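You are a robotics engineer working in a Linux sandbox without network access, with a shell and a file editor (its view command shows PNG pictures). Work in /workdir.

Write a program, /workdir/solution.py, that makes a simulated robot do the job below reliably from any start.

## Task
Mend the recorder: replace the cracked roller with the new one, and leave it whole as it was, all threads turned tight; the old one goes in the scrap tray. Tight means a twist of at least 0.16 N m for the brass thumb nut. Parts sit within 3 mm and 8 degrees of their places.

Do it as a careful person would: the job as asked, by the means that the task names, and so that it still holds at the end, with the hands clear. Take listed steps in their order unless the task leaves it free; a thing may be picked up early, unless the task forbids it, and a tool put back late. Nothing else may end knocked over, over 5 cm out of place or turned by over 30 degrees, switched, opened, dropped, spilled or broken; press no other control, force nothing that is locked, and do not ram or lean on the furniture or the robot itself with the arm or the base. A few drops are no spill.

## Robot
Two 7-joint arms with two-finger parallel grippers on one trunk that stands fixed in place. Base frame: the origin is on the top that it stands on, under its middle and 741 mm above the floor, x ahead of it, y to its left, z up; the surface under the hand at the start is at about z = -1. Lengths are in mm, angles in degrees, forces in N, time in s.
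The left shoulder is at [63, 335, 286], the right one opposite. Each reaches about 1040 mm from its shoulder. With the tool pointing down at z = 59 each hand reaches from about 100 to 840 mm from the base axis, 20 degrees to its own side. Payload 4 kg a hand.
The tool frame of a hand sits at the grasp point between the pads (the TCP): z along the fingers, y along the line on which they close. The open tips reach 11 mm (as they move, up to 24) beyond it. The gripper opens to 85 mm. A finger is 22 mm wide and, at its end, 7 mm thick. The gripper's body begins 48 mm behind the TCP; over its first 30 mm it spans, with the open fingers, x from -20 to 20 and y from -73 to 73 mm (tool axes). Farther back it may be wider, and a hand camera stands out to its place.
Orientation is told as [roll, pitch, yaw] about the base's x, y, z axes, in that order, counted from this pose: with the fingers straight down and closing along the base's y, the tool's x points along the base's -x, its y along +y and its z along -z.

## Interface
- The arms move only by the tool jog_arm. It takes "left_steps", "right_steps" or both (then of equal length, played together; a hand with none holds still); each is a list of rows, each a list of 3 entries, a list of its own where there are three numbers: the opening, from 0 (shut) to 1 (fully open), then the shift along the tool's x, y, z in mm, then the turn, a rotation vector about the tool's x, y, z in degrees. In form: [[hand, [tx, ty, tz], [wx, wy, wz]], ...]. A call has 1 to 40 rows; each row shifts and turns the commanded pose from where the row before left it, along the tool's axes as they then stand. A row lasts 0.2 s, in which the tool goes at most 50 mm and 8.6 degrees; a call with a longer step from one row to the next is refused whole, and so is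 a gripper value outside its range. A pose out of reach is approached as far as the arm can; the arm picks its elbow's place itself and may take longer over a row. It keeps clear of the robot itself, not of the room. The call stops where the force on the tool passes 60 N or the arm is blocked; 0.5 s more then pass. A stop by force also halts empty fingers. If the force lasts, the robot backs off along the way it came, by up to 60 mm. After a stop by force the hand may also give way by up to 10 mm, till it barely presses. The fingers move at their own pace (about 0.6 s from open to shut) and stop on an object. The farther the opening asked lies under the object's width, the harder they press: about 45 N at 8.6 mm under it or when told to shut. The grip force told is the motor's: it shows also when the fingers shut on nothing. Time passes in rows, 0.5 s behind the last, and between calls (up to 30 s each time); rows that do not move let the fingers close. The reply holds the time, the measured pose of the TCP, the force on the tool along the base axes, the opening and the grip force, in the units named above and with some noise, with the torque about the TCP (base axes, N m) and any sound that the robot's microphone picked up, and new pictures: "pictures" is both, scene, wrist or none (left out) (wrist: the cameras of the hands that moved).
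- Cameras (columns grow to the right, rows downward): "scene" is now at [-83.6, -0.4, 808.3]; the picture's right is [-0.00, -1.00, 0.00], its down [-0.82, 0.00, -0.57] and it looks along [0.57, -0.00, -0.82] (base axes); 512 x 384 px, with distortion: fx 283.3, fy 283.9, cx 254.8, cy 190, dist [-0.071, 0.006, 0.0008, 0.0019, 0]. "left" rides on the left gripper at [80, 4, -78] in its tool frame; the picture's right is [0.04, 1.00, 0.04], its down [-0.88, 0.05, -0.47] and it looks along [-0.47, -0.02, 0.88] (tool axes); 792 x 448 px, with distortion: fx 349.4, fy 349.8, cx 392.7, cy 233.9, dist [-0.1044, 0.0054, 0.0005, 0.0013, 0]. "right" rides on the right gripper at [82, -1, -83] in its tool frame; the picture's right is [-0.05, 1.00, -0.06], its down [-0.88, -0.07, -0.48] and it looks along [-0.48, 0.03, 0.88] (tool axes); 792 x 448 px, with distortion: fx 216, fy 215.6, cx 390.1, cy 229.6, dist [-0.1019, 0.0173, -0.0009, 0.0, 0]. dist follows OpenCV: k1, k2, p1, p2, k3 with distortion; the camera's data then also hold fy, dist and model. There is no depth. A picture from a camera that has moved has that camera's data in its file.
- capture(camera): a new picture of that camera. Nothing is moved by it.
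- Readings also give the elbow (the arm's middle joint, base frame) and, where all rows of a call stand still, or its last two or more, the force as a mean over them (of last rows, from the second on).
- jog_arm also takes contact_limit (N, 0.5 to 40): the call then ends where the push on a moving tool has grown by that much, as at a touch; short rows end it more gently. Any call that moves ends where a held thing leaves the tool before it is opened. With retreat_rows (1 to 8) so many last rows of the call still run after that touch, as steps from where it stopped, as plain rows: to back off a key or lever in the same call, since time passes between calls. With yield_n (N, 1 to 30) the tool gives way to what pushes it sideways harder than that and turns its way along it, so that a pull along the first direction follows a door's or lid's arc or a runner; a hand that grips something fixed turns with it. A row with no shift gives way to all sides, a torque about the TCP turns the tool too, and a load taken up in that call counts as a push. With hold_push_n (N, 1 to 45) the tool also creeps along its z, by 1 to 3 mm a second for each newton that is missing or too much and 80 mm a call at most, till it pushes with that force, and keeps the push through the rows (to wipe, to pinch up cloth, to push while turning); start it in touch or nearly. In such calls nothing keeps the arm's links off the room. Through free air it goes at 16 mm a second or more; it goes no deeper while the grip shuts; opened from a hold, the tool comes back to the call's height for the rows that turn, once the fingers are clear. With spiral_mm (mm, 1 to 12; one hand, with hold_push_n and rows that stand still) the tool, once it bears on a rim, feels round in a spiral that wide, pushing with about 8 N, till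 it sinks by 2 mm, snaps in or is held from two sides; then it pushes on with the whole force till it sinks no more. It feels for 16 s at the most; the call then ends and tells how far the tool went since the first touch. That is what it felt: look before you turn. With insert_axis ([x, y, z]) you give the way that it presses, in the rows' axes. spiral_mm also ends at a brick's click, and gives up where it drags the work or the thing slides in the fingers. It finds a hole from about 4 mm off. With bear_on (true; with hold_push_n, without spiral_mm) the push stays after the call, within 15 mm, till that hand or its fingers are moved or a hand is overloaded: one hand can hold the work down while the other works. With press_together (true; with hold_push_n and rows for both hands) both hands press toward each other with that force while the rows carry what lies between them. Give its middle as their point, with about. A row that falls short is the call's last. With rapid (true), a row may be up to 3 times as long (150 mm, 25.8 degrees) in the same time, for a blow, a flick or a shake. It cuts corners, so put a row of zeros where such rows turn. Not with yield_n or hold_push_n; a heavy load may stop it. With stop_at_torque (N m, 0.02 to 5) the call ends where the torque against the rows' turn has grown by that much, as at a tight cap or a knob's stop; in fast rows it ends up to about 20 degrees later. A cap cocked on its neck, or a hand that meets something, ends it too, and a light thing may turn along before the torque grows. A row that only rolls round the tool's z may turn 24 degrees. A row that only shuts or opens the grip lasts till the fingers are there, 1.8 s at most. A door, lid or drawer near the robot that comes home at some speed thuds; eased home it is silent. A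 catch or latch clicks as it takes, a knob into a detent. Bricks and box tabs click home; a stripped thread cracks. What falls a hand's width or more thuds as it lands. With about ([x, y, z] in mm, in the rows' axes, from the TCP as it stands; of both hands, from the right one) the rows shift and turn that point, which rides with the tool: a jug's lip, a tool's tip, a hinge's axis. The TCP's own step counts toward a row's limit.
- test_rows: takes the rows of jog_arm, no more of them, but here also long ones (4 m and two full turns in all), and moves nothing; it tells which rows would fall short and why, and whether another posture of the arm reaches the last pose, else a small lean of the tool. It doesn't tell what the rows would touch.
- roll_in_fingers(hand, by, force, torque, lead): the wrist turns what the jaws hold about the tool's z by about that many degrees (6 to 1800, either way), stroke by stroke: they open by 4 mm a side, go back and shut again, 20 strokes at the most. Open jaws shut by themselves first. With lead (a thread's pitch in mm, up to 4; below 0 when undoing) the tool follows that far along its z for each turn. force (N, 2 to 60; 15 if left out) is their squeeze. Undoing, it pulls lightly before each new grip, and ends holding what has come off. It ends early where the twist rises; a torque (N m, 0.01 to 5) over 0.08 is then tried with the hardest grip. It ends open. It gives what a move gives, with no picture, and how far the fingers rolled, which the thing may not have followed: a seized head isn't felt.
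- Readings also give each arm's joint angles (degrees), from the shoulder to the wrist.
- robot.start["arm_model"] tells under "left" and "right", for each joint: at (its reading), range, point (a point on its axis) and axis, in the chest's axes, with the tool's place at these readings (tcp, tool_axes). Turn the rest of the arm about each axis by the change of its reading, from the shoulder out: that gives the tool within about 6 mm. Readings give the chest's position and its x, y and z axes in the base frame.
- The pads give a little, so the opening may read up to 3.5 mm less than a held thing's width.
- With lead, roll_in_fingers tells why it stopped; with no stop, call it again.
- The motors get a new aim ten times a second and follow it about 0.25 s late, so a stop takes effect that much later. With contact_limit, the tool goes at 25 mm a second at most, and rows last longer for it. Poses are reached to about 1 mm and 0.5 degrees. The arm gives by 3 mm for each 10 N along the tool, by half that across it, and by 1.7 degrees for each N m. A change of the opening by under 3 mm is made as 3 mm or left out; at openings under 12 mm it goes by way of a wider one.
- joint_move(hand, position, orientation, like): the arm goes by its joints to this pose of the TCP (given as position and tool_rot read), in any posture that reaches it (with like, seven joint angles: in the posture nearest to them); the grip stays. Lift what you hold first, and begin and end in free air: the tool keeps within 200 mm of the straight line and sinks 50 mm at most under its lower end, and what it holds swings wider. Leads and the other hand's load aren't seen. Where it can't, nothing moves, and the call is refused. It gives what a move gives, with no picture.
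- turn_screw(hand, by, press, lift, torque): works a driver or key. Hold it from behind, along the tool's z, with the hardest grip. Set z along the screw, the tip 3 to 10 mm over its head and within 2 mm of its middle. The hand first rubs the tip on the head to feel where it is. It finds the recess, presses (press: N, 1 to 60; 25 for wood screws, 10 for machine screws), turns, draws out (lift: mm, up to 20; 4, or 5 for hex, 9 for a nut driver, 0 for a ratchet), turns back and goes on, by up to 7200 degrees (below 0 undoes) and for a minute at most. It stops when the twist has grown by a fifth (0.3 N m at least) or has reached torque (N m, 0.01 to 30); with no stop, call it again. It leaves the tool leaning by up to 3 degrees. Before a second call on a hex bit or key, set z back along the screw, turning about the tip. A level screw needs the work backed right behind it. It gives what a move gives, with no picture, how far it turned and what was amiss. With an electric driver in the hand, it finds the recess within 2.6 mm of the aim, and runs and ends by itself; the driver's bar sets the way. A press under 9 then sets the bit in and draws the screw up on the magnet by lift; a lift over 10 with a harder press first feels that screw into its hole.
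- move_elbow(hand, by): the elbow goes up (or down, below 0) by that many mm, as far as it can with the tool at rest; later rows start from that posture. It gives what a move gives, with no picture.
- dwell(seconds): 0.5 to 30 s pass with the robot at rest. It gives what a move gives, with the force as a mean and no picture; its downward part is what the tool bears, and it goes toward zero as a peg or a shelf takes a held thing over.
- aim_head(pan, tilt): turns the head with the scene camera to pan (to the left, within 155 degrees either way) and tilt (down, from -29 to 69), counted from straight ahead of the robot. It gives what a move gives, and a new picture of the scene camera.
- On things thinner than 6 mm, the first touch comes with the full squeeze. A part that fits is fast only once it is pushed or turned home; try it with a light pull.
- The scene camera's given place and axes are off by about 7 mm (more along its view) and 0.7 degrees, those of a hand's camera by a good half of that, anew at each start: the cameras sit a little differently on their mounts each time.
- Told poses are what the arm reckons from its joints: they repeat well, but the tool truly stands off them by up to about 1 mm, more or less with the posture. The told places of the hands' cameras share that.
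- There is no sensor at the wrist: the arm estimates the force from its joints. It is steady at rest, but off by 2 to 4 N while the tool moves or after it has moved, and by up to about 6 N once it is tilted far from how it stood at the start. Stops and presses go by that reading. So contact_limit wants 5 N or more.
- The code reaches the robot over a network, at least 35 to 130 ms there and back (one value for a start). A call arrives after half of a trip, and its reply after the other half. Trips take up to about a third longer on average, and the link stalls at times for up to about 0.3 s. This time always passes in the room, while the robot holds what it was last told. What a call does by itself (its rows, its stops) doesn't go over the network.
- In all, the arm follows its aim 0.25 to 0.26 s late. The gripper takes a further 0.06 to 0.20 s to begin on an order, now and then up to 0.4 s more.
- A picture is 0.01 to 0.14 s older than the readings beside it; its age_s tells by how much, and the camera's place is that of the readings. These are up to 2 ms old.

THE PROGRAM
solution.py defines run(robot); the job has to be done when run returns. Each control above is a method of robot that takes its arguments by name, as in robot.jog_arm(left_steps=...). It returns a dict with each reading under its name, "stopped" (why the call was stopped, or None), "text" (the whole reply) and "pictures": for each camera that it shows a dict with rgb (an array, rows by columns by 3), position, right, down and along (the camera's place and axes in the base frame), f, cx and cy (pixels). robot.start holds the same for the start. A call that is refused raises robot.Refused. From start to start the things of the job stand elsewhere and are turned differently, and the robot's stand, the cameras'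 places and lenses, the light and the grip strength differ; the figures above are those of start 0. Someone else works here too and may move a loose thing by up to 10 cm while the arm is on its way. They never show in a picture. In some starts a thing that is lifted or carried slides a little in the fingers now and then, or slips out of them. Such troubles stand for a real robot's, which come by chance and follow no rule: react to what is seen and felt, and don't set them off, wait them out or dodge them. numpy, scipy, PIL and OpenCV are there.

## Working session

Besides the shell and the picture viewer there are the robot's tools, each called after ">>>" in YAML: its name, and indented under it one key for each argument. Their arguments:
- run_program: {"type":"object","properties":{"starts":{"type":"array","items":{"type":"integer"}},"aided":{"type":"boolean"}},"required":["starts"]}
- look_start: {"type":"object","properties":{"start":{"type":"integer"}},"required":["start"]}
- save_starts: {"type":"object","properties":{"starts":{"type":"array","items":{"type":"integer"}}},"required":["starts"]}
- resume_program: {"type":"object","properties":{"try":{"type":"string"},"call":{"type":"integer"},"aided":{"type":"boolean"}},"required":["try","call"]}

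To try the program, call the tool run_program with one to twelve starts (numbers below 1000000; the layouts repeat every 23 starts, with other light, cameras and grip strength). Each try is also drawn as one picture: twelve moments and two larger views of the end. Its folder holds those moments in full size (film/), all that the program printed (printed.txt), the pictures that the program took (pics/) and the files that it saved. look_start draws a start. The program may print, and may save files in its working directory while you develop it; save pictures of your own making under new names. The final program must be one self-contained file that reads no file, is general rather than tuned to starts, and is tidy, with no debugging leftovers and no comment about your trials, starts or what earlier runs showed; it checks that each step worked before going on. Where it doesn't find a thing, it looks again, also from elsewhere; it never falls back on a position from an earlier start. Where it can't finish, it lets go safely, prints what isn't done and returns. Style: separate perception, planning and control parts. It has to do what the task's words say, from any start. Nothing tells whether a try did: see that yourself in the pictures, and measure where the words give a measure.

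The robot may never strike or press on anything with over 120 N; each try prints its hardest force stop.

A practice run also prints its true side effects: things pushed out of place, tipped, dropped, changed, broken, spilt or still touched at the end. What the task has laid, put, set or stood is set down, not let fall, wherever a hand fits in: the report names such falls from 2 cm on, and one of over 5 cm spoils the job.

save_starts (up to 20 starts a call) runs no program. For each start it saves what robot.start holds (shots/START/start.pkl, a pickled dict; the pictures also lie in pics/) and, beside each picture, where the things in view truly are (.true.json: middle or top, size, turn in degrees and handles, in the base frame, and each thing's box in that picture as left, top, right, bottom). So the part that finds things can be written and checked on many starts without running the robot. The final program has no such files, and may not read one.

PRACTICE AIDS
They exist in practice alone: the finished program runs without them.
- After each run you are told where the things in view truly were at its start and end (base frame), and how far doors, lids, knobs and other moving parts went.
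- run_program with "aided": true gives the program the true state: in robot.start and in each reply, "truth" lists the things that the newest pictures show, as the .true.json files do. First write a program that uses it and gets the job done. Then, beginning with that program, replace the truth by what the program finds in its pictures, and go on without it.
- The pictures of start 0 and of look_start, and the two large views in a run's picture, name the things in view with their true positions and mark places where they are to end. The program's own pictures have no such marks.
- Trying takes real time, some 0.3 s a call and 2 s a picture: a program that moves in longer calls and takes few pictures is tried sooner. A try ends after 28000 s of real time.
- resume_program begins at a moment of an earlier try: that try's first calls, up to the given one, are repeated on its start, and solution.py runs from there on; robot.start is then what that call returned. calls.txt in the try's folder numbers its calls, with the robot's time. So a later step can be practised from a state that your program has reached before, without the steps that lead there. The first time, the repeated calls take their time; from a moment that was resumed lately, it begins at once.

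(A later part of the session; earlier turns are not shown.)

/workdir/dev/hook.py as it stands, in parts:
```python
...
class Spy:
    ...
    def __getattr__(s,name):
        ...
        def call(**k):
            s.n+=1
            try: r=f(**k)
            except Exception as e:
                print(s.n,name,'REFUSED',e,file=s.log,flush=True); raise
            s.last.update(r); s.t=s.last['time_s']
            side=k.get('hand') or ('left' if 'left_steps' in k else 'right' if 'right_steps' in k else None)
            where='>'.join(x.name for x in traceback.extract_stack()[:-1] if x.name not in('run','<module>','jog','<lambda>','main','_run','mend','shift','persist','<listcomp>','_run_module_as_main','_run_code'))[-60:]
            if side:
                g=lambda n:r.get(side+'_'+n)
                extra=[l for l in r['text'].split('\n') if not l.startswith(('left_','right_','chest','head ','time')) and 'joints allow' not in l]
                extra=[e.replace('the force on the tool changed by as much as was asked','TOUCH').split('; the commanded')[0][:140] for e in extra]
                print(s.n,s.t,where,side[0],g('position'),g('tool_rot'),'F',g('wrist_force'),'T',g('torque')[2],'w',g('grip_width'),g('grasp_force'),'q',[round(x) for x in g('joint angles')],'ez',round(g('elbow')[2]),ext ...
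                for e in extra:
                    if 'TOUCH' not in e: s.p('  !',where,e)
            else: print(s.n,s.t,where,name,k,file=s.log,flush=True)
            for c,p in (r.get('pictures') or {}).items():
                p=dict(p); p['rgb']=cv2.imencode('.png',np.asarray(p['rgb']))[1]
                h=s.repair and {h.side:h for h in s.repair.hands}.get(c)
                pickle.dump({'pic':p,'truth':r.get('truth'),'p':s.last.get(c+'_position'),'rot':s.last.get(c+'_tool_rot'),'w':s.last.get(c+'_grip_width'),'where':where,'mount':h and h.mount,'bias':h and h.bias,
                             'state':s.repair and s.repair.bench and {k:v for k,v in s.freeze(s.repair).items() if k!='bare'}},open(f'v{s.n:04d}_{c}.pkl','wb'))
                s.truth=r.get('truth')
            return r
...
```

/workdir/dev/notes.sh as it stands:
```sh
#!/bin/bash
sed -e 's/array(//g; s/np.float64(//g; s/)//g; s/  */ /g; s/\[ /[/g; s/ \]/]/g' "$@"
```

```bash
cd /workdir && grep -B1 "lift>feel_to" runs/034_start13/trace.txt | cut -c1-130 | head -40; grep -B2 "feel_rise>feel_to" runs/034_start13/trace.txt | cut -c1-150 | head -24
```

```text
138 255.0 unscrew>turn_nut>roll l [547.9, 129.9, 147.2] [-0.2, 0.4, -63.6] F [0.5, 2.0, 1.4] T -0.1 w 21.8 37.2 q [58, 56, 73, 84,
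139 257.6 unscrew>lift>feel_to l [547.9, 129.4, 161.1] [-0.3, 0.4, -63.7] F [0.2, 1.4, -0.6] T -0.35 w 21.8 38.1 q [58, 54, 74, 83
--
206 411.9 unscrew>turn_nut>roll l [556.6, 26.5, 148.2] [0.0, 0.0, -71.7] F [-0.4, -1.1, 0.6] T -0.17 w 21.8 37.7 q [60, 58, 68, 71
207 414.5 unscrew>lift>feel_to l [556.2, 26.6, 161.3] [-0.2, 0.0, -71.9] F [-0.1, -0.1, -0.7] T -0.28 w 21.8 37.8 q [60, 57, 68, 7
--
229 452.8 take_off>pick_up>take_hold>held>snap>look capture {'camera': 'left'}
230 456.5 take_off>pick_up>lift>feel_to l [551.9, 78.5, 168.1] [0.1, 0.2, 94.2] F [0.0, 1.7, -1.6] T 0.1 w 44.5 41.5 q [5, 46, -42
--
297 565.3 take_off>pick_up>take_hold>held>snap>look capture {'camera': 'left'}
298 567.1 take_off>pick_up>lift>feel_to l [552.7, 94.9, 137.9] [0.1, 0.1, -145.4] F [-1.1, 0.8, 0.0] T -0.08 w 14.8 39.7 q [18, 41
--
323 609.8 scrap>fetch>pick_up>take_hold>held>snap>look capture {'camera': 'right'}
324 612.2 scrap>fetch>pick_up>lift>feel_to r [552.6, 95.6, 138.3] [0.1, 0.0, -145.4] F [0.5, -0.2, 0.5] T -0.07 w 21.8 36.8 q [34,
--
357 664.9 fit>put_on>fetch>pick_up>take_hold>held>snap>look capture {'camera': 'right'}
358 667.3 fit>put_on>fetch>pick_up>lift>feel_to r [627.5, -152.8, 65.2] [-0.3, 0.0, -168.0] F [0.6, 0.5, 0.4] T -0.14 w 21.8 41.2 
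--
399 726.6 fit>put_on>fetch>pick_up>take_hold>held>snap>look capture {'camera': 'left'}
400 728.4 fit>put_on>fetch>pick_up>lift>feel_to l [434.9, 322.4, 52.4] [0.1, -0.1, 179.8] F [1.0, 2.2, -0.7] T -0.05 w 14.8 38.7 q
--
438 783.0 press_on>put_on>fetch>pick_up>take_hold>held>snap>look capture {'camera': 'left'}
439 785.4 press_on>put_on>fetch>pick_up>lift>feel_to l [436.4, 277.4, 44.5] [0.0, 0.2, 143.9] F [1.1, 1.1, -0.2] T -0.18 w 18.3 42
--
485 851.2 fit>put_on>fetch>pick_up>take_hold>held>snap>look capture {'camera': 'left'}
486 855.0 fit>put_on>fetch>pick_up>lift>feel_to l [553.7, 299.1, 99.2] [0.2, 0.2, 94.3] F [1.4, 1.2, -0.1] T -0.12 w 44.5 41.7 q [
--
526 919.0 n>start_thread>put_on>fetch>pick_up>take_hold>held>snap>look capture {'camera': 'left'}
527 921.8 screw_on>start_thread>put_on>fetch>pick_up>lift>feel_to l [483.4, 269.4, 48.3] [0.0, 0.1, 120.1] F [0.7, 1.7, -1.8] T 0.
--
546 967.2 screw_on>start_thread>turn_nut>roll l [548.2, 130.2, 146.7] [0.1, 0.1, 16.9] F [-1.0, 1.3, 3.9] T -0.2 w 21.8 38.3 q [24
547 969.0 screw_on>start_thread>lift>feel_to l [548.2, 130.2, 146.7] [0.2, 0.1, 16.9] F [0.2, 1.1, 0.3] T -0.19 w 21.8 37.8 q [24,
548 970.4 screw_on>start_thread>lift>feel_to l [548.2, 130.2, 146.7] [0.2, 0.1, 16.9] F [0.2, 1.1, 0.1] T -0.24 w 21.8 37.1 q [24,
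--
753 1285.6 n>start_thread>put_on>fetch>pick_up>take_hold>held>snap>look capture {'camera': 'left'}
754 1288.4 screw_on>start_thread>put_on>fetch>pick_up>lift>feel_to l [534.6, 304.8, 48.4] [0.0, -0.1, 179.9] F [1.7, 2.6, -0.9] T 
--
774 1332.7 screw_on>start_thread>turn_nut>roll l [555.6, 26.6, 146.9] [0.1, -0.1, 7.8] F [-3.3, 1.8, 4.0] T 0.07 w 21.8 46.0 q [31
775 1334.8 screw_on>start_thread>lift>feel_to l [555.6, 26.6, 146.9] [0.1, -0.1, 7.8] F [-1.2, 1.0, -0.5] T 0.06 w 21.8 45.9 q [31
776 1336.4 screw_on>start_thread>lift>feel_to l [555.6, 26.6, 146.9] [0.2, 0.0, 7.8] F [-1.0, 0.4, -0.3] T 0.06 w 21.8 46.0 q [31,
378 700.9 fit>leave_seated>feel_rise>settle>move l [552.0, 95.3, 146.7] [0.2, 0.0, -175.3] F [1.7, 2.3, 1.4] T 0.06 w 10.5 0.0 q [15, 42, -19, 79, 14,
379 701.9 fit>leave_seated>feel_rise>settle>move l [553.0, 95.3, 146.6] [0.2, 0.0, -175.3] F [-0.8, 1.4, 0.6] T 0.1 w 10.5 0.1 q [15, 42, -19, 78, 14,
380 703.8 fit>leave_seated>feel_rise>feel_to l [552.6, 94.8, 124.5] [0.2, -0.1, -175.3] F [1.3, 1.1, 2.1] T 0.04 w 10.5 0.1 q [15, 43, -18, 80, 14, 59
381 706.2 fit>leave_seated>feel_rise>feel_to l [552.9, 95.1, 117.6] [0.2, -0.1, -175.3] F [1.3, 3.7, 1.7] T -0.13 w 10.5 0.3 q [15, 44, -18, 80, 14, 5
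382 707.6 fit>leave_seated>feel_rise>feel_to l [552.8, 95.1, 117.6] [0.2, 0.0, -175.3] F [1.1, 3.4, 1.6] T -0.17 w 10.5 0.3 q [15, 44, -18, 80, 14, 58
--
419 759.3 fit>leave_seated>feel_rise>grip l [552.7, 95.8, 147.4] [0.1, 0.2, -175.8] F [0.2, 0.5, -0.1] T -0.22 w 10.5 0.1 q [15, 42, -19, 79, 14, 62, 
420 760.3 fit>leave_seated>feel_rise>settle>move l [552.7, 95.6, 142.8] [0.1, 0.2, -175.8] F [1.1, 1.5, 2.2] T -0.22 w 10.5 0.0 q [15, 42, -19, 79, 14
421 761.6 fit>leave_seated>feel_rise>feel_to l [553.2, 95.7, 131.8] [0.1, 0.2, -175.8] F [1.5, 2.3, 1.8] T -0.04 w 10.5 0.1 q [14, 43, -20, 80, 16, 60
422 764.1 fit>leave_seated>feel_rise>feel_to l [553.2, 95.5, 125.3] [0.1, 0.2, -175.8] F [0.4, 2.2, 1.1] T -0.07 w 10.5 0.1 q [14, 43, -20, 80, 16, 59
423 765.8 fit>leave_seated>feel_rise>feel_to l [553.3, 95.5, 125.2] [0.1, 0.2, -175.8] F [0.4, 3.1, 0.6] T -0.13 w 10.5 0.0 q [14, 43, -20, 80, 16, 59
--
463 822.1 press_on>leave_seated>feel_rise>settle>move l [552.3, 94.9, 146.7] [0.1, -0.2, -175.5] F [0.0, 2.1, 2.2] T -0.14 w 10.1 0.0 q [14, 42, -20, 
464 823.2 press_on>leave_seated>feel_rise>settle>move l [552.3, 95.9, 145.3] [0.1, -0.2, -175.5] F [-0.7, -0.5, 1.0] T -0.08 w 10.1 0.1 q [14, 42, -20
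465 824.0 press_on>leave_seated>feel_rise>feel_to l [552.3, 96.0, 142.0] [0.0, -0.2, -175.5] F [-0.7, 1.3, 1.6] T -0.08 w 10.1 0.0 q [14, 42, -20, 79,
466 826.2 press_on>leave_seated>feel_rise>feel_to l [552.6, 95.7, 135.3] [0.0, -0.2, -175.5] F [-1.5, 2.1, 2.9] T 0.1 w 10.1 0.0 q [14, 43, -20, 79, 1
467 827.6 press_on>leave_seated>feel_rise>feel_to l [552.5, 95.7, 135.2] [0.1, -0.2, -175.5] F [-1.8, 1.9, 2.1] T 0.1 w 10.1 0.0 q [14, 43, -20, 79, 1
--
504 889.0 fit>leave_seated>feel_rise>grip l [551.6, 78.0, 198.0] [0.2, 0.1, -175.4] F [0.2, 1.2, -0.2] T -0.03 w 9.8 0.0 q [16, 39, -20, 72, 13, 70, -
505 890.0 fit>leave_seated>feel_rise>settle>move l [551.6, 78.0, 194.0] [0.2, 0.1, -175.4] F [-0.1, 0.9, 0.8] T -0.02 w 9.8 0.0 q [16, 40, -20, 73, 13
506 893.0 fit>leave_seated>feel_rise>feel_to l [552.4, 78.2, 146.9] [0.2, 0.1, -175.4] F [0.0, 0.8, 0.9] T -0.16 w 9.8 0.0 q [16, 43, -20, 77, 15, 63,
507 895.3 fit>leave_seated>feel_rise>feel_to l [552.2, 78.5, 140.9] [0.2, 0.1, -175.4] F [1.5, 0.8, 1.2] T -0.18 w 9.8 0.2 q [16, 43, -20, 77, 15, 62,
508 896.8 fit>leave_seated>feel_rise>feel_to l [552.1, 78.5, 140.9] [0.2, 0.1, -175.4] F [0.9, 1.3, 1.0] T -0.12 w 9.8 0.5 q [16, 43, -20, 77, 15, 62,
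--
```

>>> run_program:
  starts: [3,7,16,19,4,2,14,0,5,1,6,8]
  aided: true

```text
start 3: the program ran to its end; ended at 1627 s after 979 calls; force stops 0; side effects: none; picture: runs/035_start3/film.png
truly, at the start (base frame, mm): new roller middle [566.0, -196.0, 22.0], turned 40.0 degrees; head cover middle [576.0, 57.0, 101.0], turned 103.0 degrees; brass thumb nut middle [588.0, 5.0, 127.0], turned 103.0 degrees; brass thumb nut middle [563.0, 108.0, 127.0], turned 103.0 degrees; reel scrap top [472.0, -212.0, 15.0], turned -80.0 degrees; reel tape recorder middle [519.0, 43.0, 70.0], turned 103.0 degrees; recorder leaflet middle [256.0, 39.0, 129.0], turned 87.0 degrees; recorder project board middle [541.0, 25.0, 11.0], turned 92.0 degrees; scrap tray middle [472.0, -212.0, 22.0], turned -80.0 degrees
truly, at the end (base frame, mm): head cover middle [578.0, 57.0, 101.0], turned 103.0 degrees; brass thumb nut middle [589.0, 5.0, 127.0], turned 5.0 degrees; brass thumb nut middle [565.0, 108.0, 127.0], turned 115.0 degrees; cracked roller middle [472.0, -211.0, 20.0], turned 52.0 degrees; reel scrap top [473.0, -213.0, 15.0], turned -80.0 degrees; tour t-shirt middle [342.0, -469.0, 34.0], its own corners (two of the hem, then the upper outer ends) [[315.0, -410.0, 1.0], [364.0, -459.0, 1.0], [335.0, -575.0, 1.0], [304.0, -495.0, 0.0]], the middle of its top edge [321.0, -486.0, 76.0], 17% lying open; red patch plug middle [488.0, 465.0, 6.0], turned -11.0 degrees; red patch plug middle [393.0, 513.0, 6.0], turned 164.0 degrees; orange patch plug middle [355.0, 465.0, 6.0], turned 5.0 degrees; orange patch plug middle [303.0, 483.0, 6.0], turned 144.0 degrees; orange patch lead middle [358.0, 575.0, 2.0]; red patch lead middle [480.0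, 588.0, 2.0]; scrap tray middle [473.0, -213.0, 22.0], turned -80.0 degrees
The new roller is in, the recorder is whole again and the cracked roller is in the scrap tray.

start 7: the program ran to its end; ended at 770 s after 439 calls; force stops 0; side effects: none; picture: runs/035_start7/film.png
truly, at the start (base frame, mm): new roller middle [592.0, -146.0, 14.0], turned 19.0 degrees; head cover middle [548.0, 161.0, 101.0], turned 102.0 degrees; brass thumb nut middle [560.0, 108.0, 128.0], turned 102.0 degrees; brass thumb nut middle [536.0, 214.0, 128.0], turned 102.0 degrees; reel scrap top [445.0, -123.0, 12.0], turned 37.0 degrees; reel tape recorder middle [489.0, 149.0, 70.0], turned 102.0 degrees; recorder leaflet middle [203.0, 31.0, 120.0], turned 94.0 degrees; scrap tray middle [445.0, -123.0, 19.0], turned 37.0 degrees; recorder project board middle [501.0, 134.0, 9.0], turned 96.0 degrees; tour t-shirt middle [336.0, -373.0, 31.0], its own corners (two of the hem, then the upper outer ends) [[305.0, -316.0, -2.0], [357.0, -361.0, -2.0], [337.0, -479.0, -2.0], [300.0, -401.0, -3.0]], the middle of its top edge [316.0, -391.0, 73.0], 17% lying open
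truly, at the end (base frame, mm): new roller middle [592.0, -146.0, 14.0], turned 19.0 degrees; roller spacer middle [449.0, 401.0, 12.0], turned 100.0 degrees; head cover middle [521.0, 389.0, 29.0], turned 102.0 degrees; roller cap middle [408.0, 378.0, 13.0], turned 127.0 degrees; brass thumb nut middle [406.0, 328.0, 15.0], turned -146.0 degrees; brass thumb nut middle [451.0, 354.0, 15.0], turned 59.0 degrees; cracked roller middle [525.0, 115.0, 87.0], turned 105.0 degrees; reel scrap top [446.0, -123.0, 12.0], turned 37.0 degrees; tour t-shirt middle [336.0, -373.0, 31.0], its own corners (two of the hem, then the upper outer ends) [[305.0, -316.0, -2.0], [357.0, -361.0, -2.0], [337.0, -479.0, -2.0], [300.0, -401.0, -3.0]], the middle of its top edge [316.0, -391.0, 73.0], 17% lying open; red patch plug middle [360.0, 553.0, 3.0], turned -46.0 degrees; red patch plug middle [346.0, 560.0, 3.0], turned -64.0 degrees; orange patch plug middle [307.0, 555.0, 3.0], turned -3.0 degrees; orange patch plug middle [271.0, 552.0, 3.0], turned -160.0 degrees; red patch lead middle [350.0, 666.0, -1.0]
Could not scrap the cracked roller: the cracked roller is nowhere to be seen. Not done: scrap the cracked roller, fit the new roller, fit the spacer, press on the cap, fit the cover, screw on the left nut, screw on the right nut, free hands.

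start 16: the program ran to its end; ended at 996 s after 514 calls; force stops 0; side effects: none; picture: runs/035_start16/film.png
truly, at the start (base frame, mm): new roller middle [563.0, -330.0, 17.0], turned 103.0 degrees; head cover middle [540.0, -42.0, 104.0], turned 87.0 degrees; brass thumb nut middle [537.0, -98.0, 131.0], turned 87.0 degrees; brass thumb nut middle [542.0, 13.0, 131.0], turned 87.0 degrees; reel scrap top [443.0, -301.0, 12.0], turned 41.0 degrees; reel tape recorder middle [478.0, -39.0, 71.0], turned 87.0 degrees; scrap tray middle [443.0, -301.0, 19.0], turned 41.0 degrees; recorder project board middle [514.0, -53.0, 9.0], turned 93.0 degrees; tour t-shirt middle [318.0, -549.0, 31.0], its own corners (two of the hem, then the upper outer ends) [[291.0, -490.0, -2.0], [340.0, -538.0, -2.0], [312.0, -655.0, -2.0], [280.0, -575.0, -3.0]], the middle of its top edge [297.0, -565.0, 73.0], 17% lying open; recorder leaflet middle [182.0, 35.0, 122.0], turned 90.0 degrees
truly, at the end (base frame, mm): new roller middle [509.0, -75.0, 95.0], turned -159.0 degrees; roller spacer middle [444.0, 174.0, 12.0], turned 112.0 degrees; head cover middle [573.0, 187.0, 29.0], turned 87.0 degrees; roller cap middle [494.0, -231.0, 14.0], turned 73.0 degrees; brass thumb nut middle [479.0, 220.0, 15.0], turned -42.0 degrees; brass thumb nut middle [492.0, 172.0, 15.0], turned 51.0 degrees; cracked roller middle [443.0, -301.0, 18.0], turned 19.0 degrees; reel scrap top [444.0, -301.0, 12.0], turned 41.0 degrees; red patch plug middle [418.0, 392.0, 8.0], turned -2.0 degrees; tour t-shirt middle [318.0, -549.0, 31.0], its own corners (two of the hem, then the upper outer ends) [[291.0, -490.0, -2.0], [340.0, -538.0, -2.0], [312.0, -655.0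, -2.0], [280.0, -575.0, -3.0]], the middle of its top edge [297.0, -565.0, 73.0], 17% lying open; red patch lead middle [435.0, 469.0, 0.0]; red patch plug middle [412.0, 361.0, 3.0], turned 153.0 degrees; orange patch lead middle [325.0, 459.0, -1.0]; orange patch plug middle [352.0, 353.0, 3.0], turned -143.0 degrees; scrap tray middle [444.0, -301.0, 19.0], turned 41.0 degrees; orange patch plug middle [299.0, 348.0, 3.0], turned -165.0 degrees
Could not fit the new roller: the new roller is nowhere to be seen. Not done: fit the new roller, fit the spacer, press on the cap, fit the cover, screw on the left nut, screw on the right nut, free hands.

start 19: the program ran to its end; ended at 1447 s after 891 calls; force stops 0; side effects: none; picture: runs/035_start19/film.png
truly, at the start (base frame, mm): new roller middle [627.0, -78.0, 14.0], turned 95.0 degrees; head cover middle [575.0, 143.0, 100.0], turned 78.0 degrees; brass thumb nut middle [564.0, 91.0, 127.0], turned 78.0 degrees; brass thumb nut middle [586.0, 196.0, 127.0], turned 78.0 degrees; reel scrap top [548.0, -159.0, 15.0], turned 160.0 degrees; recorder leaflet middle [199.0, 44.0, 126.0], turned 88.0 degrees; reel tape recorder middle [517.0, 156.0, 69.0], turned 78.0 degrees; scrap tray middle [548.0, -159.0, 22.0], turned 160.0 degrees; tour t-shirt middle [288.0, -328.0, 32.0], its own corners (two of the hem, then the upper outer ends) [[267.0, -266.0, -1.0], [311.0, -320.0, -1.0], [269.0, -432.0, -1.0], [247.0, -349.0, -2.0]], the middle of its top edge [265.0, -342.0, 74.0], 17% lying open
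truly, at the end (base frame, mm): head cover middle [574.0, 142.0, 100.0], turned 78.0 degrees; brass thumb nut middle [563.0, 90.0, 127.0], turned -43.0 degrees; brass thumb nut middle [585.0, 195.0, 127.0], turned -27.0 degrees; cracked roller middle [547.0, -162.0, 21.0], turned 99.0 degrees; reel scrap top [548.0, -160.0, 15.0], turned 160.0 degrees; tour t-shirt middle [288.0, -328.0, 32.0], its own corners (two of the hem, then the upper outer ends) [[267.0, -266.0, -1.0], [311.0, -320.0, -1.0], [269.0, -432.0, -1.0], [247.0, -349.0, -2.0]], the middle of its top edge [265.0, -342.0, 74.0], 17% lying open; orange patch plug middle [424.0, 590.0, 4.0], turned -12.0 degrees; orange patch plug middle [389.0, 593.0, 4.0], turned -172.0 degrees; red patch plug middle [466.0, 605.0, 4.0], turned -45.0 degrees; red patch plug middle [542.0, 601.0, 4.0], turned -10.0 degrees
The new roller is in, the recorder is whole again and the cracked roller is in the scrap tray.

start 4: the program ran to its end; ended at 1470 s after 821 calls; force stops 0; side effects: none; picture: runs/035_start4/film.png
truly, at the start (base frame, mm): new roller middle [567.0, -285.0, 17.0], turned -56.0 degrees; head cover middle [564.0, -94.0, 105.0], turned 86.0 degrees; brass thumb nut middle [560.0, -148.0, 131.0], turned 86.0 degrees; brass thumb nut middle [568.0, -40.0, 131.0], turned 86.0 degrees; reel scrap top [419.0, -359.0, 15.0], turned 3.0 degrees; scrap tray middle [419.0, -359.0, 22.0], turned 3.0 degrees; tour t-shirt middle [290.0, -587.0, 35.0], its own corners (two of the hem, then the upper outer ends) [[267.0, -526.0, 1.0], [313.0, -578.0, 1.0], [276.0, -692.0, 1.0], [250.0, -610.0, 1.0]], the middle of its top edge [268.0, -602.0, 76.0], 17% lying open; reel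 tape recorder middle [503.0, -90.0, 73.0], turned 86.0 degrees; recorder leaflet middle [228.0, -65.0, 129.0], turned 81.0 degrees; recorder project board middle [524.0, -108.0, 12.0], turned 88.0 degrees
truly, at the end (base frame, mm): head cover middle [564.0, -94.0, 105.0], turned 86.0 degrees; brass thumb nut middle [560.0, -148.0, 131.0], turned 84.0 degrees; brass thumb nut middle [568.0, -39.0, 131.0], turned 46.0 degrees; cracked roller middle [420.0, -358.0, 21.0], turned -4.0 degrees; reel scrap top [420.0, -359.0, 15.0], turned 3.0 degrees; scrap tray middle [420.0, -359.0, 22.0], turned 3.0 degrees; red patch lead middle [430.0, 453.0, 2.0]; orange patch lead middle [375.0, 447.0, 2.0]; red patch plug middle [455.0, 353.0, 7.0], turned 6.0 degrees; red patch plug middle [429.0, 335.0, 7.0], turned -4.0 degrees; orange patch plug middle [390.0, 336.0, 7.0], turned -10.0 degrees; orange patch plug middle [354.0, 337.0, 7.0], turned -169.0 degrees; tour t-shirt middle [290.0, -587.0, 35.0], its own corners (two of the hem, then the upper outer ends) [[267.0, -526.0, 1.0], [313.0, -578.0, 1.0], [276.0, -692.0, 1.0], [250.0, -610.0, 1.0]], the middle of its top edge [268.0, -602.0, 76.0], 17% lying open
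The new roller is in, the recorder is whole again and the cracked roller is in the scrap tray.

start 2: the program ran to its end; ended at 1728 s after 1133 calls; force stops 0; side effects: none; picture: runs/035_start2/film.png
truly, at the start (base frame, mm): new roller middle [512.0, -191.0, 20.0], turned -63.0 degrees; head cover middle [546.0, 39.0, 102.0], turned 95.0 degrees; brass thumb nut middle [550.0, -15.0, 128.0], turned 95.0 degrees; brass thumb nut middle [541.0, 94.0, 128.0], turned 95.0 degrees; reel scrap top [405.0, -183.0, 12.0], turned 0.0 degrees; scrap tray middle [405.0, -183.0, 19.0], turned 0.0 degrees; reel tape recorder middle [485.0, 34.0, 70.0], turned 95.0 degrees; recorder leaflet middle [186.0, -22.0, 126.0], turned 92.0 degrees; tour t-shirt middle [265.0, -423.0, 31.0], its own corners (two of the hem, then the upper outer ends) [[244.0, -362.0, -2.0], [288.0, -415.0, -2.0], [248.0, -528.0, -2.0], [225.0, -445.0, -3.0]], the middle of its top edge [242.0, -438.0, 73.0], 17% lying open; recorder project board middle [510.0, 50.0, 9.0], turned 87.0 degrees
truly, at the end (base frame, mm): head cover middle [546.0, 39.0, 102.0], turned 95.0 degrees; brass thumb nut middle [551.0, -15.0, 128.0], turned -157.0 degrees; brass thumb nut middle [541.0, 94.0, 128.0], turned -50.0 degrees; cracked roller middle [406.0, -183.0, 18.0], turned -12.0 degrees; reel scrap top [405.0, -184.0, 12.0], turned 0.0 degrees; red patch plug middle [427.0, 496.0, 3.0], turned -174.0 degrees; red patch plug middle [463.0, 494.0, 3.0], turned -41.0 degrees; orange patch plug middle [388.0, 498.0, 3.0], turned -13.0 degrees; tour t-shirt middle [265.0, -423.0, 31.0], its own corners (two of the hem, then the upper outer ends) [[244.0, -362.0, -2.0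], [288.0, -415.0, -2.0], [248.0, -528.0, -2.0], [225.0, -445.0, -3.0]], the middle of its top edge [242.0, -438.0, 73.0], 17% lying open; orange patch plug middle [352.0, 500.0, 3.0], turned -167.0 degrees; red patch lead middle [451.0, 604.0, -1.0]; orange patch lead middle [376.0, 608.0, -1.0]
The new roller is in, the recorder is whole again and the cracked roller is in the scrap tray.

start 14: the program ran to its end; ended at 1498 s after 975 calls; force stops 1, the hardest at 139 N; side effects: none; picture: runs/035_start14/film.png
truly, at the start (base frame, mm): new roller middle [527.0, -122.0, 19.0], turned -22.0 degrees; head cover middle [544.0, 76.0, 101.0], turned 109.0 degrees; brass thumb nut middle [561.0, 26.0, 127.0], turned 109.0 degrees; brass thumb nut middle [527.0, 126.0, 127.0], turned 109.0 degrees; reel scrap top [530.0, -237.0, 14.0], turned -32.0 degrees; reel tape recorder middle [489.0, 57.0, 70.0], turned 109.0 degrees; recorder leaflet middle [198.0, 64.0, 122.0], turned 92.0 degrees; recorder project board middle [494.0, 72.0, 11.0], turned 97.0 degrees; scrap tray middle [530.0, -237.0, 20.0], turned -32.0 degrees; tour t-shirt middle [335.0, -437.0, 34.0], its own corners (two of the hem, then the upper outer ends) [[303.0, -380.0, 0.0], [356.0, -425.0, 0.0], [337.0, -543.0, 0.0], [299.0, -466.0, 0.0]], the middle of its top edge [315.0, -455.0, 76.0], 17% lying open
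truly, at the end (base frame, mm): new roller middle [541.0, 94.0, 91.0], turned 92.0 degrees; roller spacer middle [541.0, 94.0, 101.0], turned 153.0 degrees; head cover middle [489.0, 294.0, 30.0], turned 109.0 degrees; roller cap middle [419.0, 295.0, 15.0], turned -96.0 degrees; brass thumb nut middle [385.0, 267.0, 16.0], turned 17.0 degrees; brass thumb nut middle [428.0, 249.0, 16.0], turned -15.0 degrees; cracked roller middle [530.0, -236.0, 20.0], turned 102.0 degrees; reel scrap top [530.0, -237.0, 14.0], turned -32.0 degrees; tour t-shirt middle [335.0, -437.0, 34.0], its own corners (two of the hem, then the upper outer ends) [[303.0, -380.0, 0.0], [356.0, -425.0, 0.0], [337.0, -543.0, 0.0], [299.0, -466.0, 0.0]], the middle of its top edge [315.0, -455.0, 76.0], 17% lying open; red patch plug middle [369.0, 501.0, 6.0], turned -28.0 degrees; red patch plug middle [334.0, 496.0, 6.0], turned -164.0 degrees; orange patch plug middle [295.0, 492.0, 6.0], turned -3.0 degrees; orange patch plug middle [259.0, 487.0, 6.0], turned -157.0 degrees; red patch lead middle [338.0, 607.0, 2.0]; scrap tray middle [530.0, -237.0, 20.0], turned -32.0 degrees; orange patch lead middle [263.0, 598.0, 2.0]
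Could not press on the cap: it does not click on. Not done: press on the cap, fit the cover, screw on the left nut, screw on the right nut, free hands.

start 0: the program ran to its end; ended at 1355 s after 712 calls; force stops 0; side effects: none; picture: runs/035_start0/film.png
truly, at the start (base frame, mm): new roller middle [497.0, -197.0, 16.0], turned -45.0 degrees; head cover middle [579.0, -16.0, 100.0], turned 97.0 degrees; brass thumb nut middle [586.0, -68.0, 126.0], turned 97.0 degrees; brass thumb nut middle [573.0, 36.0, 126.0], turned 97.0 degrees; reel scrap top [483.0, -296.0, 14.0], turned 156.0 degrees; recorder leaflet middle [209.0, -10.0, 124.0], turned 92.0 degrees; reel tape recorder middle [522.0, -23.0, 70.0], turned 97.0 degrees; scrap tray middle [483.0, -296.0, 21.0], turned 156.0 degrees; tour t-shirt middle [275.0, -465.0, 34.0], its own corners (two of the hem, then the upper outer ends) [[255.0, -403.0, 0.0], [298.0, -457.0, 0.0], [255.0, -569.0, 0.0], [234.0, -485.0, 0.0]], the middle of its top edge [251.0, -478.0, 75.0], 17% lying open; recorder project board middle [535.0, 1.0, 11.0], turned 85.0 degrees
truly, at the end (base frame, mm): new roller middle [580.0, 0.0, 91.0], turned 113.0 degrees; roller spacer middle [580.0, 0.0, 100.0], turned 129.0 degrees; head cover middle [570.0, 204.0, 30.0], turned 97.0 degrees; roller cap middle [580.0, 0.0, 109.0], turned 154.0 degrees; brass thumb nut middle [455.0, 169.0, 16.0], turned 53.0 degrees; brass thumb nut middle [502.0, 176.0, 16.0], turned 56.0 degrees; cracked roller middle [486.0, -297.0, 20.0], turned 108.0 degrees; reel scrap top [484.0, -296.0, 14.0], turned 156.0 degrees; orange patch plug middle [426.0, 452.0, 6.0], turned -14.0 degrees; red patch plug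 middle [465.0, 448.0, 6.0], turned -176.0 degrees; orange patch plug middle [390.0, 455.0, 6.0], turned -172.0 degrees; tour t-shirt middle [275.0, -465.0, 34.0], its own corners (two of the hem, then the upper outer ends) [[255.0, -403.0, 0.0], [298.0, -457.0, 0.0], [255.0, -569.0, 0.0], [234.0, -485.0, 0.0]], the middle of its top edge [251.0, -478.0, 75.0], 17% lying open; red patch plug middle [501.0, 445.0, 6.0], turned -37.0 degrees; orange patch lead middle [417.0, 563.0, 2.0]; scrap tray middle [484.0, -296.0, 21.0], turned 156.0 degrees; red patch lead middle [492.0, 556.0, 2.0]
Could not fit the cover: the cover is nowhere to be seen. Not done: fit the cover, screw on the left nut, screw on the right nut, free hands.

start 5: the program ran to its end; ended at 1588 s after 934 calls; force stops 0; side effects: none; picture: runs/035_start5/film.png
truly, at the start (base frame, mm): new roller middle [504.0, -164.0, 9.0], turned -3.0 degrees; head cover middle [561.0, 0.0, 93.0], turned 84.0 degrees; brass thumb nut middle [555.0, -52.0, 119.0], turned 84.0 degrees; brass thumb nut middle [567.0, 52.0, 119.0], turned 84.0 degrees; reel scrap top [406.0, -202.0, 8.0], turned 175.0 degrees; reel tape recorder middle [503.0, 6.0, 63.0], turned 84.0 degrees; scrap tray middle [406.0, -202.0, 15.0], turned 175.0 degrees; recorder project board middle [512.0, 3.0, 4.0], turned 87.0 degrees; recorder leaflet middle [186.0, 18.0, 115.0], turned 83.0 degrees; tour t-shirt middle [267.0, -471.0, 27.0], its own corners (two of the hem, then the upper outer ends) [[246.0, -410.0, -7.0], [290.0, -463.0, -7.0], [251.0, -576.0, -6.0], [227.0, -493.0, -7.0]], the middle of its top edge [245.0, -486.0, 69.0], 17% lying open
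truly, at the end (base frame, mm): head cover middle [562.0, -1.0, 93.0], turned 84.0 degrees; brass thumb nut middle [556.0, -52.0, 119.0], turned 115.0 degrees; brass thumb nut middle [567.0, 52.0, 119.0], turned -135.0 degrees; cracked roller middle [409.0, -202.0, 13.0], turned -11.0 degrees; reel scrap top [407.0, -203.0, 8.0], turned 175.0 degrees; red patch plug middle [429.0, 448.0, -1.0], turned -174.0 degrees; red patch plug middle [464.0, 446.0, -1.0], turned -39.0 degrees; orange patch plug middle [389.0, 450.0, -1.0], turned -12.0 degrees; tour t-shirt middle [267.0, -471.0, 27.0], its own corners (two of the hem, then the upper outer ends) [[246.0, -410.0, -7.0], [290.0, -463.0, -7.0], [251.0, -576.0, -6.0], [227.0, -493.0, -7.0]], the middle of its top edge [245.0, -486.0, 69.0], 17% lying open; orange patch plug middle [354.0, 452.0, -1.0], turned -168.0 degrees; red patch lead middle [452.0, 556.0, -5.0]; orange patch lead middle [377.0, 561.0, -5.0]; scrap tray middle [407.0, -203.0, 15.0], turned 175.0 degrees
The new roller is in, the recorder is whole again and the cracked roller is in the scrap tray.

start 1: the program ran to its end; ended at 1388 s after 898 calls; force stops 0; side effects: none; picture: runs/035_start1/film.png
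truly, at the start (base frame, mm): new roller middle [624.0, 73.0, 10.0], turned -53.0 degrees; head cover middle [550.0, 172.0, 95.0], turned 86.0 degrees; brass thumb nut middle [546.0, 120.0, 121.0], turned 86.0 degrees; brass thumb nut middle [554.0, 225.0, 121.0], turned 86.0 degrees; reel scrap top [527.0, -148.0, 9.0], turned -150.0 degrees; recorder leaflet middle [221.0, 318.0, 121.0], turned 89.0 degrees; reel tape recorder middle [492.0, 177.0, 64.0], turned 86.0 degrees; recorder project board middle [509.0, 168.0, 6.0], turned 86.0 degrees; scrap tray middle [527.0, -148.0, 16.0], turned -150.0 degrees; tour t-shirt middle [256.0, -301.0, 28.0], its own corners (two of the hem, then the upper outer ends) [[236.0, -239.0, -5.0], [279.0, -293.0, -5.0], [237.0, -406.0, -5.0], [215.0, -322.0, -6.0]], the middle of its top edge [233.0, -315.0, 70.0], 17% lying open
truly, at the end (base frame, mm): head cover middle [549.0, 171.0, 95.0], turned 85.0 degrees; brass thumb nut middle [546.0, 119.0, 121.0], turned -33.0 degrees; brass thumb nut middle [554.0, 224.0, 121.0], turned -29.0 degrees; cracked roller middle [528.0, -151.0, 15.0], turned 14.0 degrees; reel scrap top [527.0, -150.0, 9.0], turned -150.0 degrees; recorder leaflet middle [221.0, 318.0, 121.0], turned 89.0 degrees; red patch plug middle [475.0, 573.0, 0.0], turned -13.0 degrees; red patch plug middle [411.0, 614.0, 0.0], turned 167.0 degrees; tour t-shirt middle [256.0, -301.0, 28.0], its own corners (two of the hem, then the upper outer ends) [[236.0, -239.0, -5.0], [279.0, -293.0, -5.0], [237.0, -406.0, -5.0], [215.0, -322.0, -6.0]], the middle of its top edge [233.0, -315.0, 70.0], 17% lying open; orange patch plug middle [394.0, 617.0, 0.0], turned 7.0 degrees; orange patch plug middle [316.0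, 592.0, 0.0], turned -175.0 degrees; reel tape recorder middle [492.0, 177.0, 64.0], turned 85.0 degrees
The new roller is in, the recorder is whole again and the cracked roller is in the scrap tray.

start 6: the program ran to its end; ended at 1495 s after 873 calls; force stops 0; side effects: none; picture: runs/035_start6/film.png
truly, at the start (base frame, mm): new roller middle [645.0, -80.0, 11.0], turned -36.0 degrees; head cover middle [558.0, -38.0, 96.0], turned 79.0 degrees; brass thumb nut middle [548.0, -90.0, 122.0], turned 79.0 degrees; brass thumb nut middle [568.0, 14.0, 122.0], turned 79.0 degrees; reel scrap top [512.0, -338.0, 11.0], turned -175.0 degrees; reel tape recorder middle [501.0, -27.0, 65.0], turned 79.0 degrees; recorder project board middle [524.0, -38.0, 6.0], turned 85.0 degrees; recorder leaflet middle [207.0, -27.0, 120.0], turned 100.0 degrees; scrap tray middle [512.0, -339.0, 18.0], turned -175.0 degrees; tour t-shirt middle [262.0, -503.0, 29.0], its own corners (two of the hem, then the upper outer ends) [[243.0, -441.0, -5.0], [286.0, -495.0, -5.0], [242.0, -607.0, -4.0], [221.0, -523.0, -5.0]], the middle of its top edge [239.0, -516.0, 71.0], 17% lying open
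truly, at the end (base frame, mm): head cover middle [559.0, -39.0, 96.0], turned 80.0 degrees; brass thumb nut middle [549.0, -90.0, 122.0], turned -43.0 degrees; brass thumb nut middle [568.0, 14.0, 122.0], turned 77.0 degrees; cracked roller middle [511.0, -339.0, 17.0], turned -2.0 degrees; reel scrap top [513.0, -340.0, 11.0], turned -174.0 degrees; orange patch plug middle [417.0, 413.0, 1.0], turned -12.0 degrees; red patch plug middle [456.0, 410.0, 1.0], turned -124.0 degrees; orange patch plug middle [381.0, 417.0, 1.0], turned -174.0 degrees; red patch plug middle [490.0, 416.0, 1.0], turned -175.0 degrees; tour t-shirt middle [262.0, -503.0, 29.0], its own corners (two of the hem, then the upper outer ends) [[243.0, -441.0, -5.0], [286.0, -495.0, -5.0], [242.0, -607.0, -4.0], [221.0, -523.0, -5.0]], the middle of its top edge [239.0, -516.0, 71.0], 17% lying open; orange patch lead middle [408.0, 525.0, -3.0]; scrap tray middle [512.0, -340.0, 18.0], turned -174.0 degrees; red patch lead middle [475.0, 523.0, -3.0]
The new roller is in, the recorder is whole again and the cracked roller is in the scrap tray.

start 8: the program ran to its end; ended at 1500 s after 872 calls; force stops 0; side effects: none; picture: runs/035_start8/film.png
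truly, at the start (base frame, mm): head cover middle [569.0, 24.0, 95.0], turned 85.0 degrees; brass thumb nut middle [565.0, -28.0, 121.0], turned 85.0 degrees; brass thumb nut middle [573.0, 75.0, 121.0], turned 85.0 degrees; reel scrap top [443.0, -193.0, 10.0], turned 147.0 degrees; scrap tray middle [443.0, -193.0, 17.0], turned 147.0 degrees; recorder leaflet middle [232.0, -61.0, 124.0], turned 92.0 degrees; tour t-shirt middle [318.0, -459.0, 30.0], its own corners (two of the hem, then the upper outer ends) [[291.0, -400.0, -4.0], [340.0, -448.0, -4.0], [311.0, -565.0, -3.0], [279.0, -484.0, -4.0]], the middle of its top edge [296.0, -475.0, 72.0], 17% lying open; reel tape recorder middle [512.0, 28.0, 65.0], turned 85.0 degrees; recorder project board middle [517.0, 36.0, 7.0], turned 92.0 degrees
truly, at the end (base frame, mm): head cover middle [571.0, 23.0, 95.0], turned 85.0 degrees; brass thumb nut middle [566.0, -29.0, 121.0], turned 95.0 degrees; brass thumb nut middle [574.0, 75.0, 121.0], turned -110.0 degrees; cracked roller middle [445.0, -193.0, 16.0], turned -39.0 degrees; reel scrap top [445.0, -194.0, 10.0], turned 147.0 degrees; tour t-shirt middle [318.0, -459.0, 30.0], its own corners (two of the hem, then the upper outer ends) [[291.0, -400.0, -4.0], [340.0, -448.0, -4.0], [311.0, -565.0, -3.0], [279.0, -484.0, -4.0]], the middle of its top edge [296.0, -475.0, 72.0], 17% lying open; red patch plug middle [429.0, 472.0, 2.0], turned -28.0 degrees; red patch plug middle [393.0, 471.0, 2.0], turned -171.0 degrees; orange patch plug middle [354.0, 470.0, 2.0], turned -5.0 degrees; orange patch plug middle [318.0, 468.0, 2.0], turned -166.0 degrees; red patch lead middle [406.0, 581.0, -2.0]; orange patch lead middle [331.0, 579.0, -2.0];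 scrap tray middle [445.0, -194.0, 17.0], turned 147.0 degrees
The new roller is in, the recorder is whole again and the cracked roller is in the scrap tray.
```

```bash
cd /workdir; echo S14; dev/notes.sh runs/035_start14/notes.txt | grep -v torques | sed -n '/== 10/,$p' | cut -c1-170 | head -50; grep -n "60 N\|force" runs/035_start14/trace.txt | grep -v zero_force | cut -c1-300 | head
```

```text
S14
518 871 == 10 press_on cap
519 872 ! check_recorder>view_deck>look_from>travel>move stops so far: 1, the hardest at 139 N
521 874 ! press_on>put_on>fetch>pick_up>inspect>grip stops so far: 1, the hardest at 139 N
522 876 ! press_on>put_on>fetch>pick_up>inspect>look_from>travel>move stops so far: 1, the hardest at 139 N
523 878 ! press_on>put_on>fetch>pick_up>inspect>look_from>travel>move stops so far: 1, the hardest at 139 N
525 879 ! press_on>put_on>fetch>pick_up>inspect>look_from>travel>move stops so far: 1, the hardest at 139 N
526 879 close cap ([184., -98., -106.], 52 ('true', [-0.34, -0.02, -0.71], 0 1
526 879 SETBACK Setback('the fingers cannot get at it' persist>press_on>put_on>fetch>pick_up>take_hold
527 881 ! free_hands>withdraw>rise_to stops so far: 1, the hardest at 139 N
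528 885 ! free_hands>withdraw>repose stops so far: 1, the hardest at 139 N
529 888 ! check_recorder>view_deck>look_from>travel>move stops so far: 1, the hardest at 139 N
531 889 ! locate>search>view_twice>survey>grip stops so far: 1, the hardest at 139 N
532 892 ! locate>search>view_twice>survey>look_from>travel>move stops so far: 1, the hardest at 139 N
534 894 ! locate>search>view_twice>survey>look_from>travel>move stops so far: 1, the hardest at 139 N
535 894 search cap None ('true', [184., -97., -105.], 0 1
535 894 lead cap ([183., -97., -103.], 29 ('true', [0.43, -0.05, 2.17], 0 1
536 898 ! locate>search>inspect>grip stops so far: 1, the hardest at 139 N
537 901 ! locate>search>inspect>look_from>travel>move stops so far: 1, the hardest at 139 N
539 902 ! locate>search>inspect>look_from>travel>move stops so far: 1, the hardest at 139 N
540 902 close cap ([183., -97., -105.], 0 ('true', [0.44, -0.05, 0.32], 0 1
541 904 ! press_on>put_on>fetch>pick_up>inspect>grip stops so far: 1, the hardest at 139 N
542 908 ! press_on>put_on>fetch>pick_up>inspect>look_from>travel>move stops so far: 1, the hardest at 139 N
544 909 ! press_on>put_on>fetch>pick_up>inspect>look_from>travel>move stops so far: 1, the hardest at 139 N
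545 909 close cap ([184., -97., -105.], 0 ('true', [0.1 , 0.06, -0.64], 0 1
546 911 ! press_on>put_on>fetch>pick_up>take_hold>grip stops so far: 1, the hardest at 139 N
547 912 ! press_on>put_on>fetch>pick_up>take_hold>travel>rise_to stops so far: 1, the hardest at 139 N
548 915 ! press_on>put_on>fetch>pick_up>take_hold>travel>move stops so far: 1, the hardest at 139 N
549 916 ! press_on>put_on>fetch>pick_up>take_hold>travel>move stops so far: 1, the hardest at 139 N
550 917 ! press_on>put_on>fetch>pick_up>take_hold>settle>move stops so far: 1, the hardest at 139 N
551 919 ! press_on>put_on>fetch>pick_up>take_hold>feel_to stops so far: 1, the hardest at 139 N
552 920 ! press_on>put_on>fetch>pick_up>take_hold>seize>grip stops so far: 1, the hardest at 139 N
553 920 picked cap l w 18.9 [0.72 -0. 21.29] 0 ([-0.08, -0.64, 0.21], 0
554 923 ! press_on>put_on>fetch>pick_up>lift>feel_to stops so far: 1, the hardest at 139 N
555 925 ! press_on>put_on>travel>rise_to stops so far: 1, the hardest at 139 N
556 928 ! press_on>put_on>travel>move stops so far: 1, the hardest at 139 N
557 928 ! press_on>put_on>travel>move stops so far: 1, the hardest at 139 N
558 930 ! press_on>put_on>settle>move stops so far: 1, the hardest at 139 N
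559 930 over the post cap l w 18.9 [0.72 -0. 21.29] 0 ([-0.67, 0.36, 0.01], 0
560 932 ! press_on>put_on>feel_to stops so far: 1, the hardest at 139 N
561 933 ! press_on>put_on>feel_to stops so far: 1, the hardest at 139 N
562 934 ! press_on>put_on>feel_to stops so far: 1, the hardest at 139 N
562 934 put on cap True [0.45 -0.14 0.66]
563 935 ! press_on>grip stops so far: 1, the hardest at 139 N
564 937 ! press_on>zero_force stops so far: 1, the hardest at 139 N
565 938 ! press_on>bear stops so far: 1, the hardest at 139 N
566 938 ! press_on>bear stops so far: 1, the hardest at 139 N
567 940 ! press_on>bear stops so far: 1, the hardest at 139 N
568 940 ! press_on>bear stops so far: 1, the hardest at 139 N
569 941 ! press_on>bear stops so far: 1, the hardest at 139 N
570 942 ! press_on>bear stops so far: 1, the hardest at 139 N
515:515 866.4 fit>leave_seated>feel_rise>feel_to l [540.8, 90.1, 133.9] [0.3, 0.2, -161.4] F [-0.8, 1.3, 0.7] T -0.23 w 9.7 0.2 q [16, 41, -18, 82, 14, 59, -56] ez 603 ['stops so far: 1, the hardest at 139 N', 'stopped in row 9 (left hand): the force on the tool passed its limit at 139 N (the readin
```

```bash
cd /workdir && sed -i "s/if 'TOUCH' not in e: s.p/if 'TOUCH' not in e and 'stops so far' not in e: s.p/" dev/hook.py; sed -i 's/ \[.stops so far: 1, the hardest at 139 N.\]//' runs/035_start14/trace.txt;  sed -i '/stops so far/d' runs/035_start14/notes.txt; dev/notes.sh runs/035_start14/notes.txt | grep -v torques | sed -n '/== 8/,$p' | cut -c1-170 | head -42; sed -n 508,517p runs/035_start14/trace.txt | cut -c1-420
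```

```text
381 654 == 8 fit new roller
393 678 close new roller ([-180., -79., -101.], 0 ('true', [0.15, 2.24, -0.54], 16 1
401 687 picked new roller r w 22.5 [0.29 0. 20.44] 0 ([2.34, 1.02, -3.23], 16
409 700 over the post new roller r w 22.5 [0.29 0. 20.44] 0 ([1.56, 0.24, -3.13], 16
411 704 put on new roller True [-0.25 -1.12 22.88]
412 709 ! fit>put_on the right tool went since the first touch: [-1.2, -1.6, -5.2]
412 709 ! fit>put_on stopped in row 5 (right hand: it sank and bears again, or is held from two sides
414 712 spiral new roller True [-1.45 -2.62 17.38]
414 712 SETBACK Setback('it does not go on' persist>fit>put_on
421 725 set down new roller [-183.69 -125.43] [0. 0. 115.] True [0.75 -0.39 -0.46]
434 750 search new roller None ('true', [-189., -126., -104.], 0 1
434 750 lead new roller ([-188., -124., -106.], 0 ('true', [1.17, 1.6 , -1.77], 0 2
440 759 close new roller ([-188., -125., -105.], 0 ('true', [0.78, 1.14, -1.4], 0 1
445 764 close new roller ([-188., -125., -105.], 0 ('true', [0.66, 1.27, -1.12], 0 1
451 772 picked new roller r w 22.1 [-0.65 -0. 20.54] 0 ([0.39, -0.31, -0.24], 0
457 782 over the post new roller r w 22.1 [-0.65 -0. 20.54] 0 ([-0.29, 0.32, 0.26], 0
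459 785 put on new roller True [0.14 -0.22 24.09]
460 789 ! fit>put_on the right tool went since the first touch: [-0.3, -0.1, -23.7]
460 789 ! fit>put_on stopped in row 5 (right hand: it sank and bears again, or is held from two sides
462 792 spiral new roller True [-0.06 -0.42 0.09]
478 816 felt new roller True 0.0 ([-0.08, -0.3 , -0.08], 0
478 816 == 9 fit spacer
486 824 close spacer ([242., -45., -106.], 0 ('true', [0. , 0.46, -0.2], 0 1
492 831 picked spacer l w 14.7 [-0.16 -0. 22.4] 0 ([0.08, 0.24, -0.09], 0
499 839 over the post spacer l w 14.7 [-0.16 -0. 22.4] 0 ([-0.61, -0.12, 0.], 0
501 844 put on spacer True [0.08 -0.18 0.39]
515 866 ! fit>leave_seated>feel_rise>feel_to stopped in row 9 (left hand: the force on the tool passed its limit at 139 N (the readings are from after the stop
518 871 felt spacer True 0.1 ([-0.12, -0.19, 0.58], 0
518 871 == 10 press_on cap
526 879 close cap ([184., -98., -106.], 52 ('true', [-0.34, -0.02, -0.71], 0 1
526 879 SETBACK Setback('the fingers cannot get at it' persist>press_on>put_on>fetch>pick_up>take_hold
535 894 search cap None ('true', [184., -97., -105.], 0 1
535 894 lead cap ([183., -97., -103.], 29 ('true', [0.43, -0.05, 2.17], 0 1
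540 902 close cap ([183., -97., -105.], 0 ('true', [0.44, -0.05, 0.32], 0 1
545 909 close cap ([184., -97., -105.], 0 ('true', [0.1 , 0.06, -0.64], 0 1
553 920 picked cap l w 18.9 [0.72 -0. 21.29] 0 ([-0.08, -0.64, 0.21], 0
559 930 over the post cap l w 18.9 [0.72 -0. 21.29] 0 ([-0.67, 0.36, 0.01], 0
562 934 put on cap True [0.45 -0.14 0.66]
577 951 SETBACK Setback('it does not click on' persist>press_on
584 962 set down cap [246.41 -45.78] [0. 0. 189.] True [0.88 -0.22 -2.13]
595 978 search cap None ('true', [246., -47., -105.], 0 1
595 978 lead cap ([247., -47., -104.], 31 ('true', [0.22, 0.58, 1.35], 0 1
508 857.5 fit>leave_seated>check_recorder>view_deck>look_from>look capture {'camera': 'left'}
509 858.9 fit>leave_seated>feel_rise>travel>move l [540.0, 94.1, 183.1] [0.3, 0.3, -161.0] F [-1.4, 1.6, 1.7] T -0.12 w 24.8 0.2 q [16, 38, -18, 78, 12, 65, -54] ez 620 
510 859.9 fit>leave_seated>feel_rise>travel>move l [540.0, 93.6, 151.3] [0.1, -0.1, -161.0] F [0.4, 1.4, 1.1] T -0.19 w 24.8 0.1 q [15, 40, -19, 80, 14, 62, -55] ez 609 
511 861.0 fit>leave_seated>feel_rise>grip l [539.9, 93.7, 151.2] [0.1, -0.1, -161.0] F [0.4, 1.4, 1.2] T -0.19 w 9.7 0.1 q [15, 40, -19, 80, 14, 62, -55] ez 609 
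512 862.0 fit>leave_seated>feel_rise>settle>move l [540.1, 93.7, 145.8] [0.1, -0.1, -161.0] F [-0.3, 1.5, 2.1] T -0.18 w 9.7 0.0 q [15, 40, -19, 81, 14, 61, -56] ez 607 
513 863.0 fit>leave_seated>feel_rise>settle>move l [540.2, 93.7, 147.0] [0.1, -0.1, -161.0] F [-0.1, 1.2, 1.6] T -0.25 w 9.7 0.1 q [15, 40, -19, 81, 14, 61, -56] ez 608 
514 864.1 fit>leave_seated>feel_rise>feel_to l [540.3, 93.7, 135.1] [0.1, -0.1, -161.0] F [-0.6, 0.7, 2.7] T 0.02 w 9.7 0.1 q [16, 41, -18, 82, 14, 59, -56] ez 604 
515 866.4 fit>leave_seated>feel_rise>feel_to l [540.8, 90.1, 133.9] [0.3, 0.2, -161.4] F [-0.8, 1.3, 0.7] T -0.23 w 9.7 0.2 q [16, 41, -18, 82, 14, 59, -56] ez 603 ['stops so far: 1, the hardest at 139 N', 'stopped in row 9 (left hand): the force on the tool passed its limit at 139 N (the readings are from after the stop)']
516 868.4 fit>leave_seated>feel_rise>feel_to l [540.6, 91.6, 128.5] [0.2, 0.2, -161.4] F [-0.3, 1.3, 2.5] T -0.14 w 10.1 0.7 q [16, 42, -18, 82, 14, 58, -56] ez 602 ['stops so far: 1, the hardest at 139 N', 'stopped in row 7 (left hand): TOUCH']
517 869.7 fit>leave_seated>feel_rise>feel_to l [540.8, 91.4, 128.6] [0.1, 0.2, -161.3] F [-0.2, 2.7, 2.2] T -0.12 w 10.1 0.8 q [16, 42, -18, 82, 14, 58, -56] ez 601 ['stops so far: 1, the hardest at 139 N', 'stopped in row 4 (left hand): TOUCH']
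```

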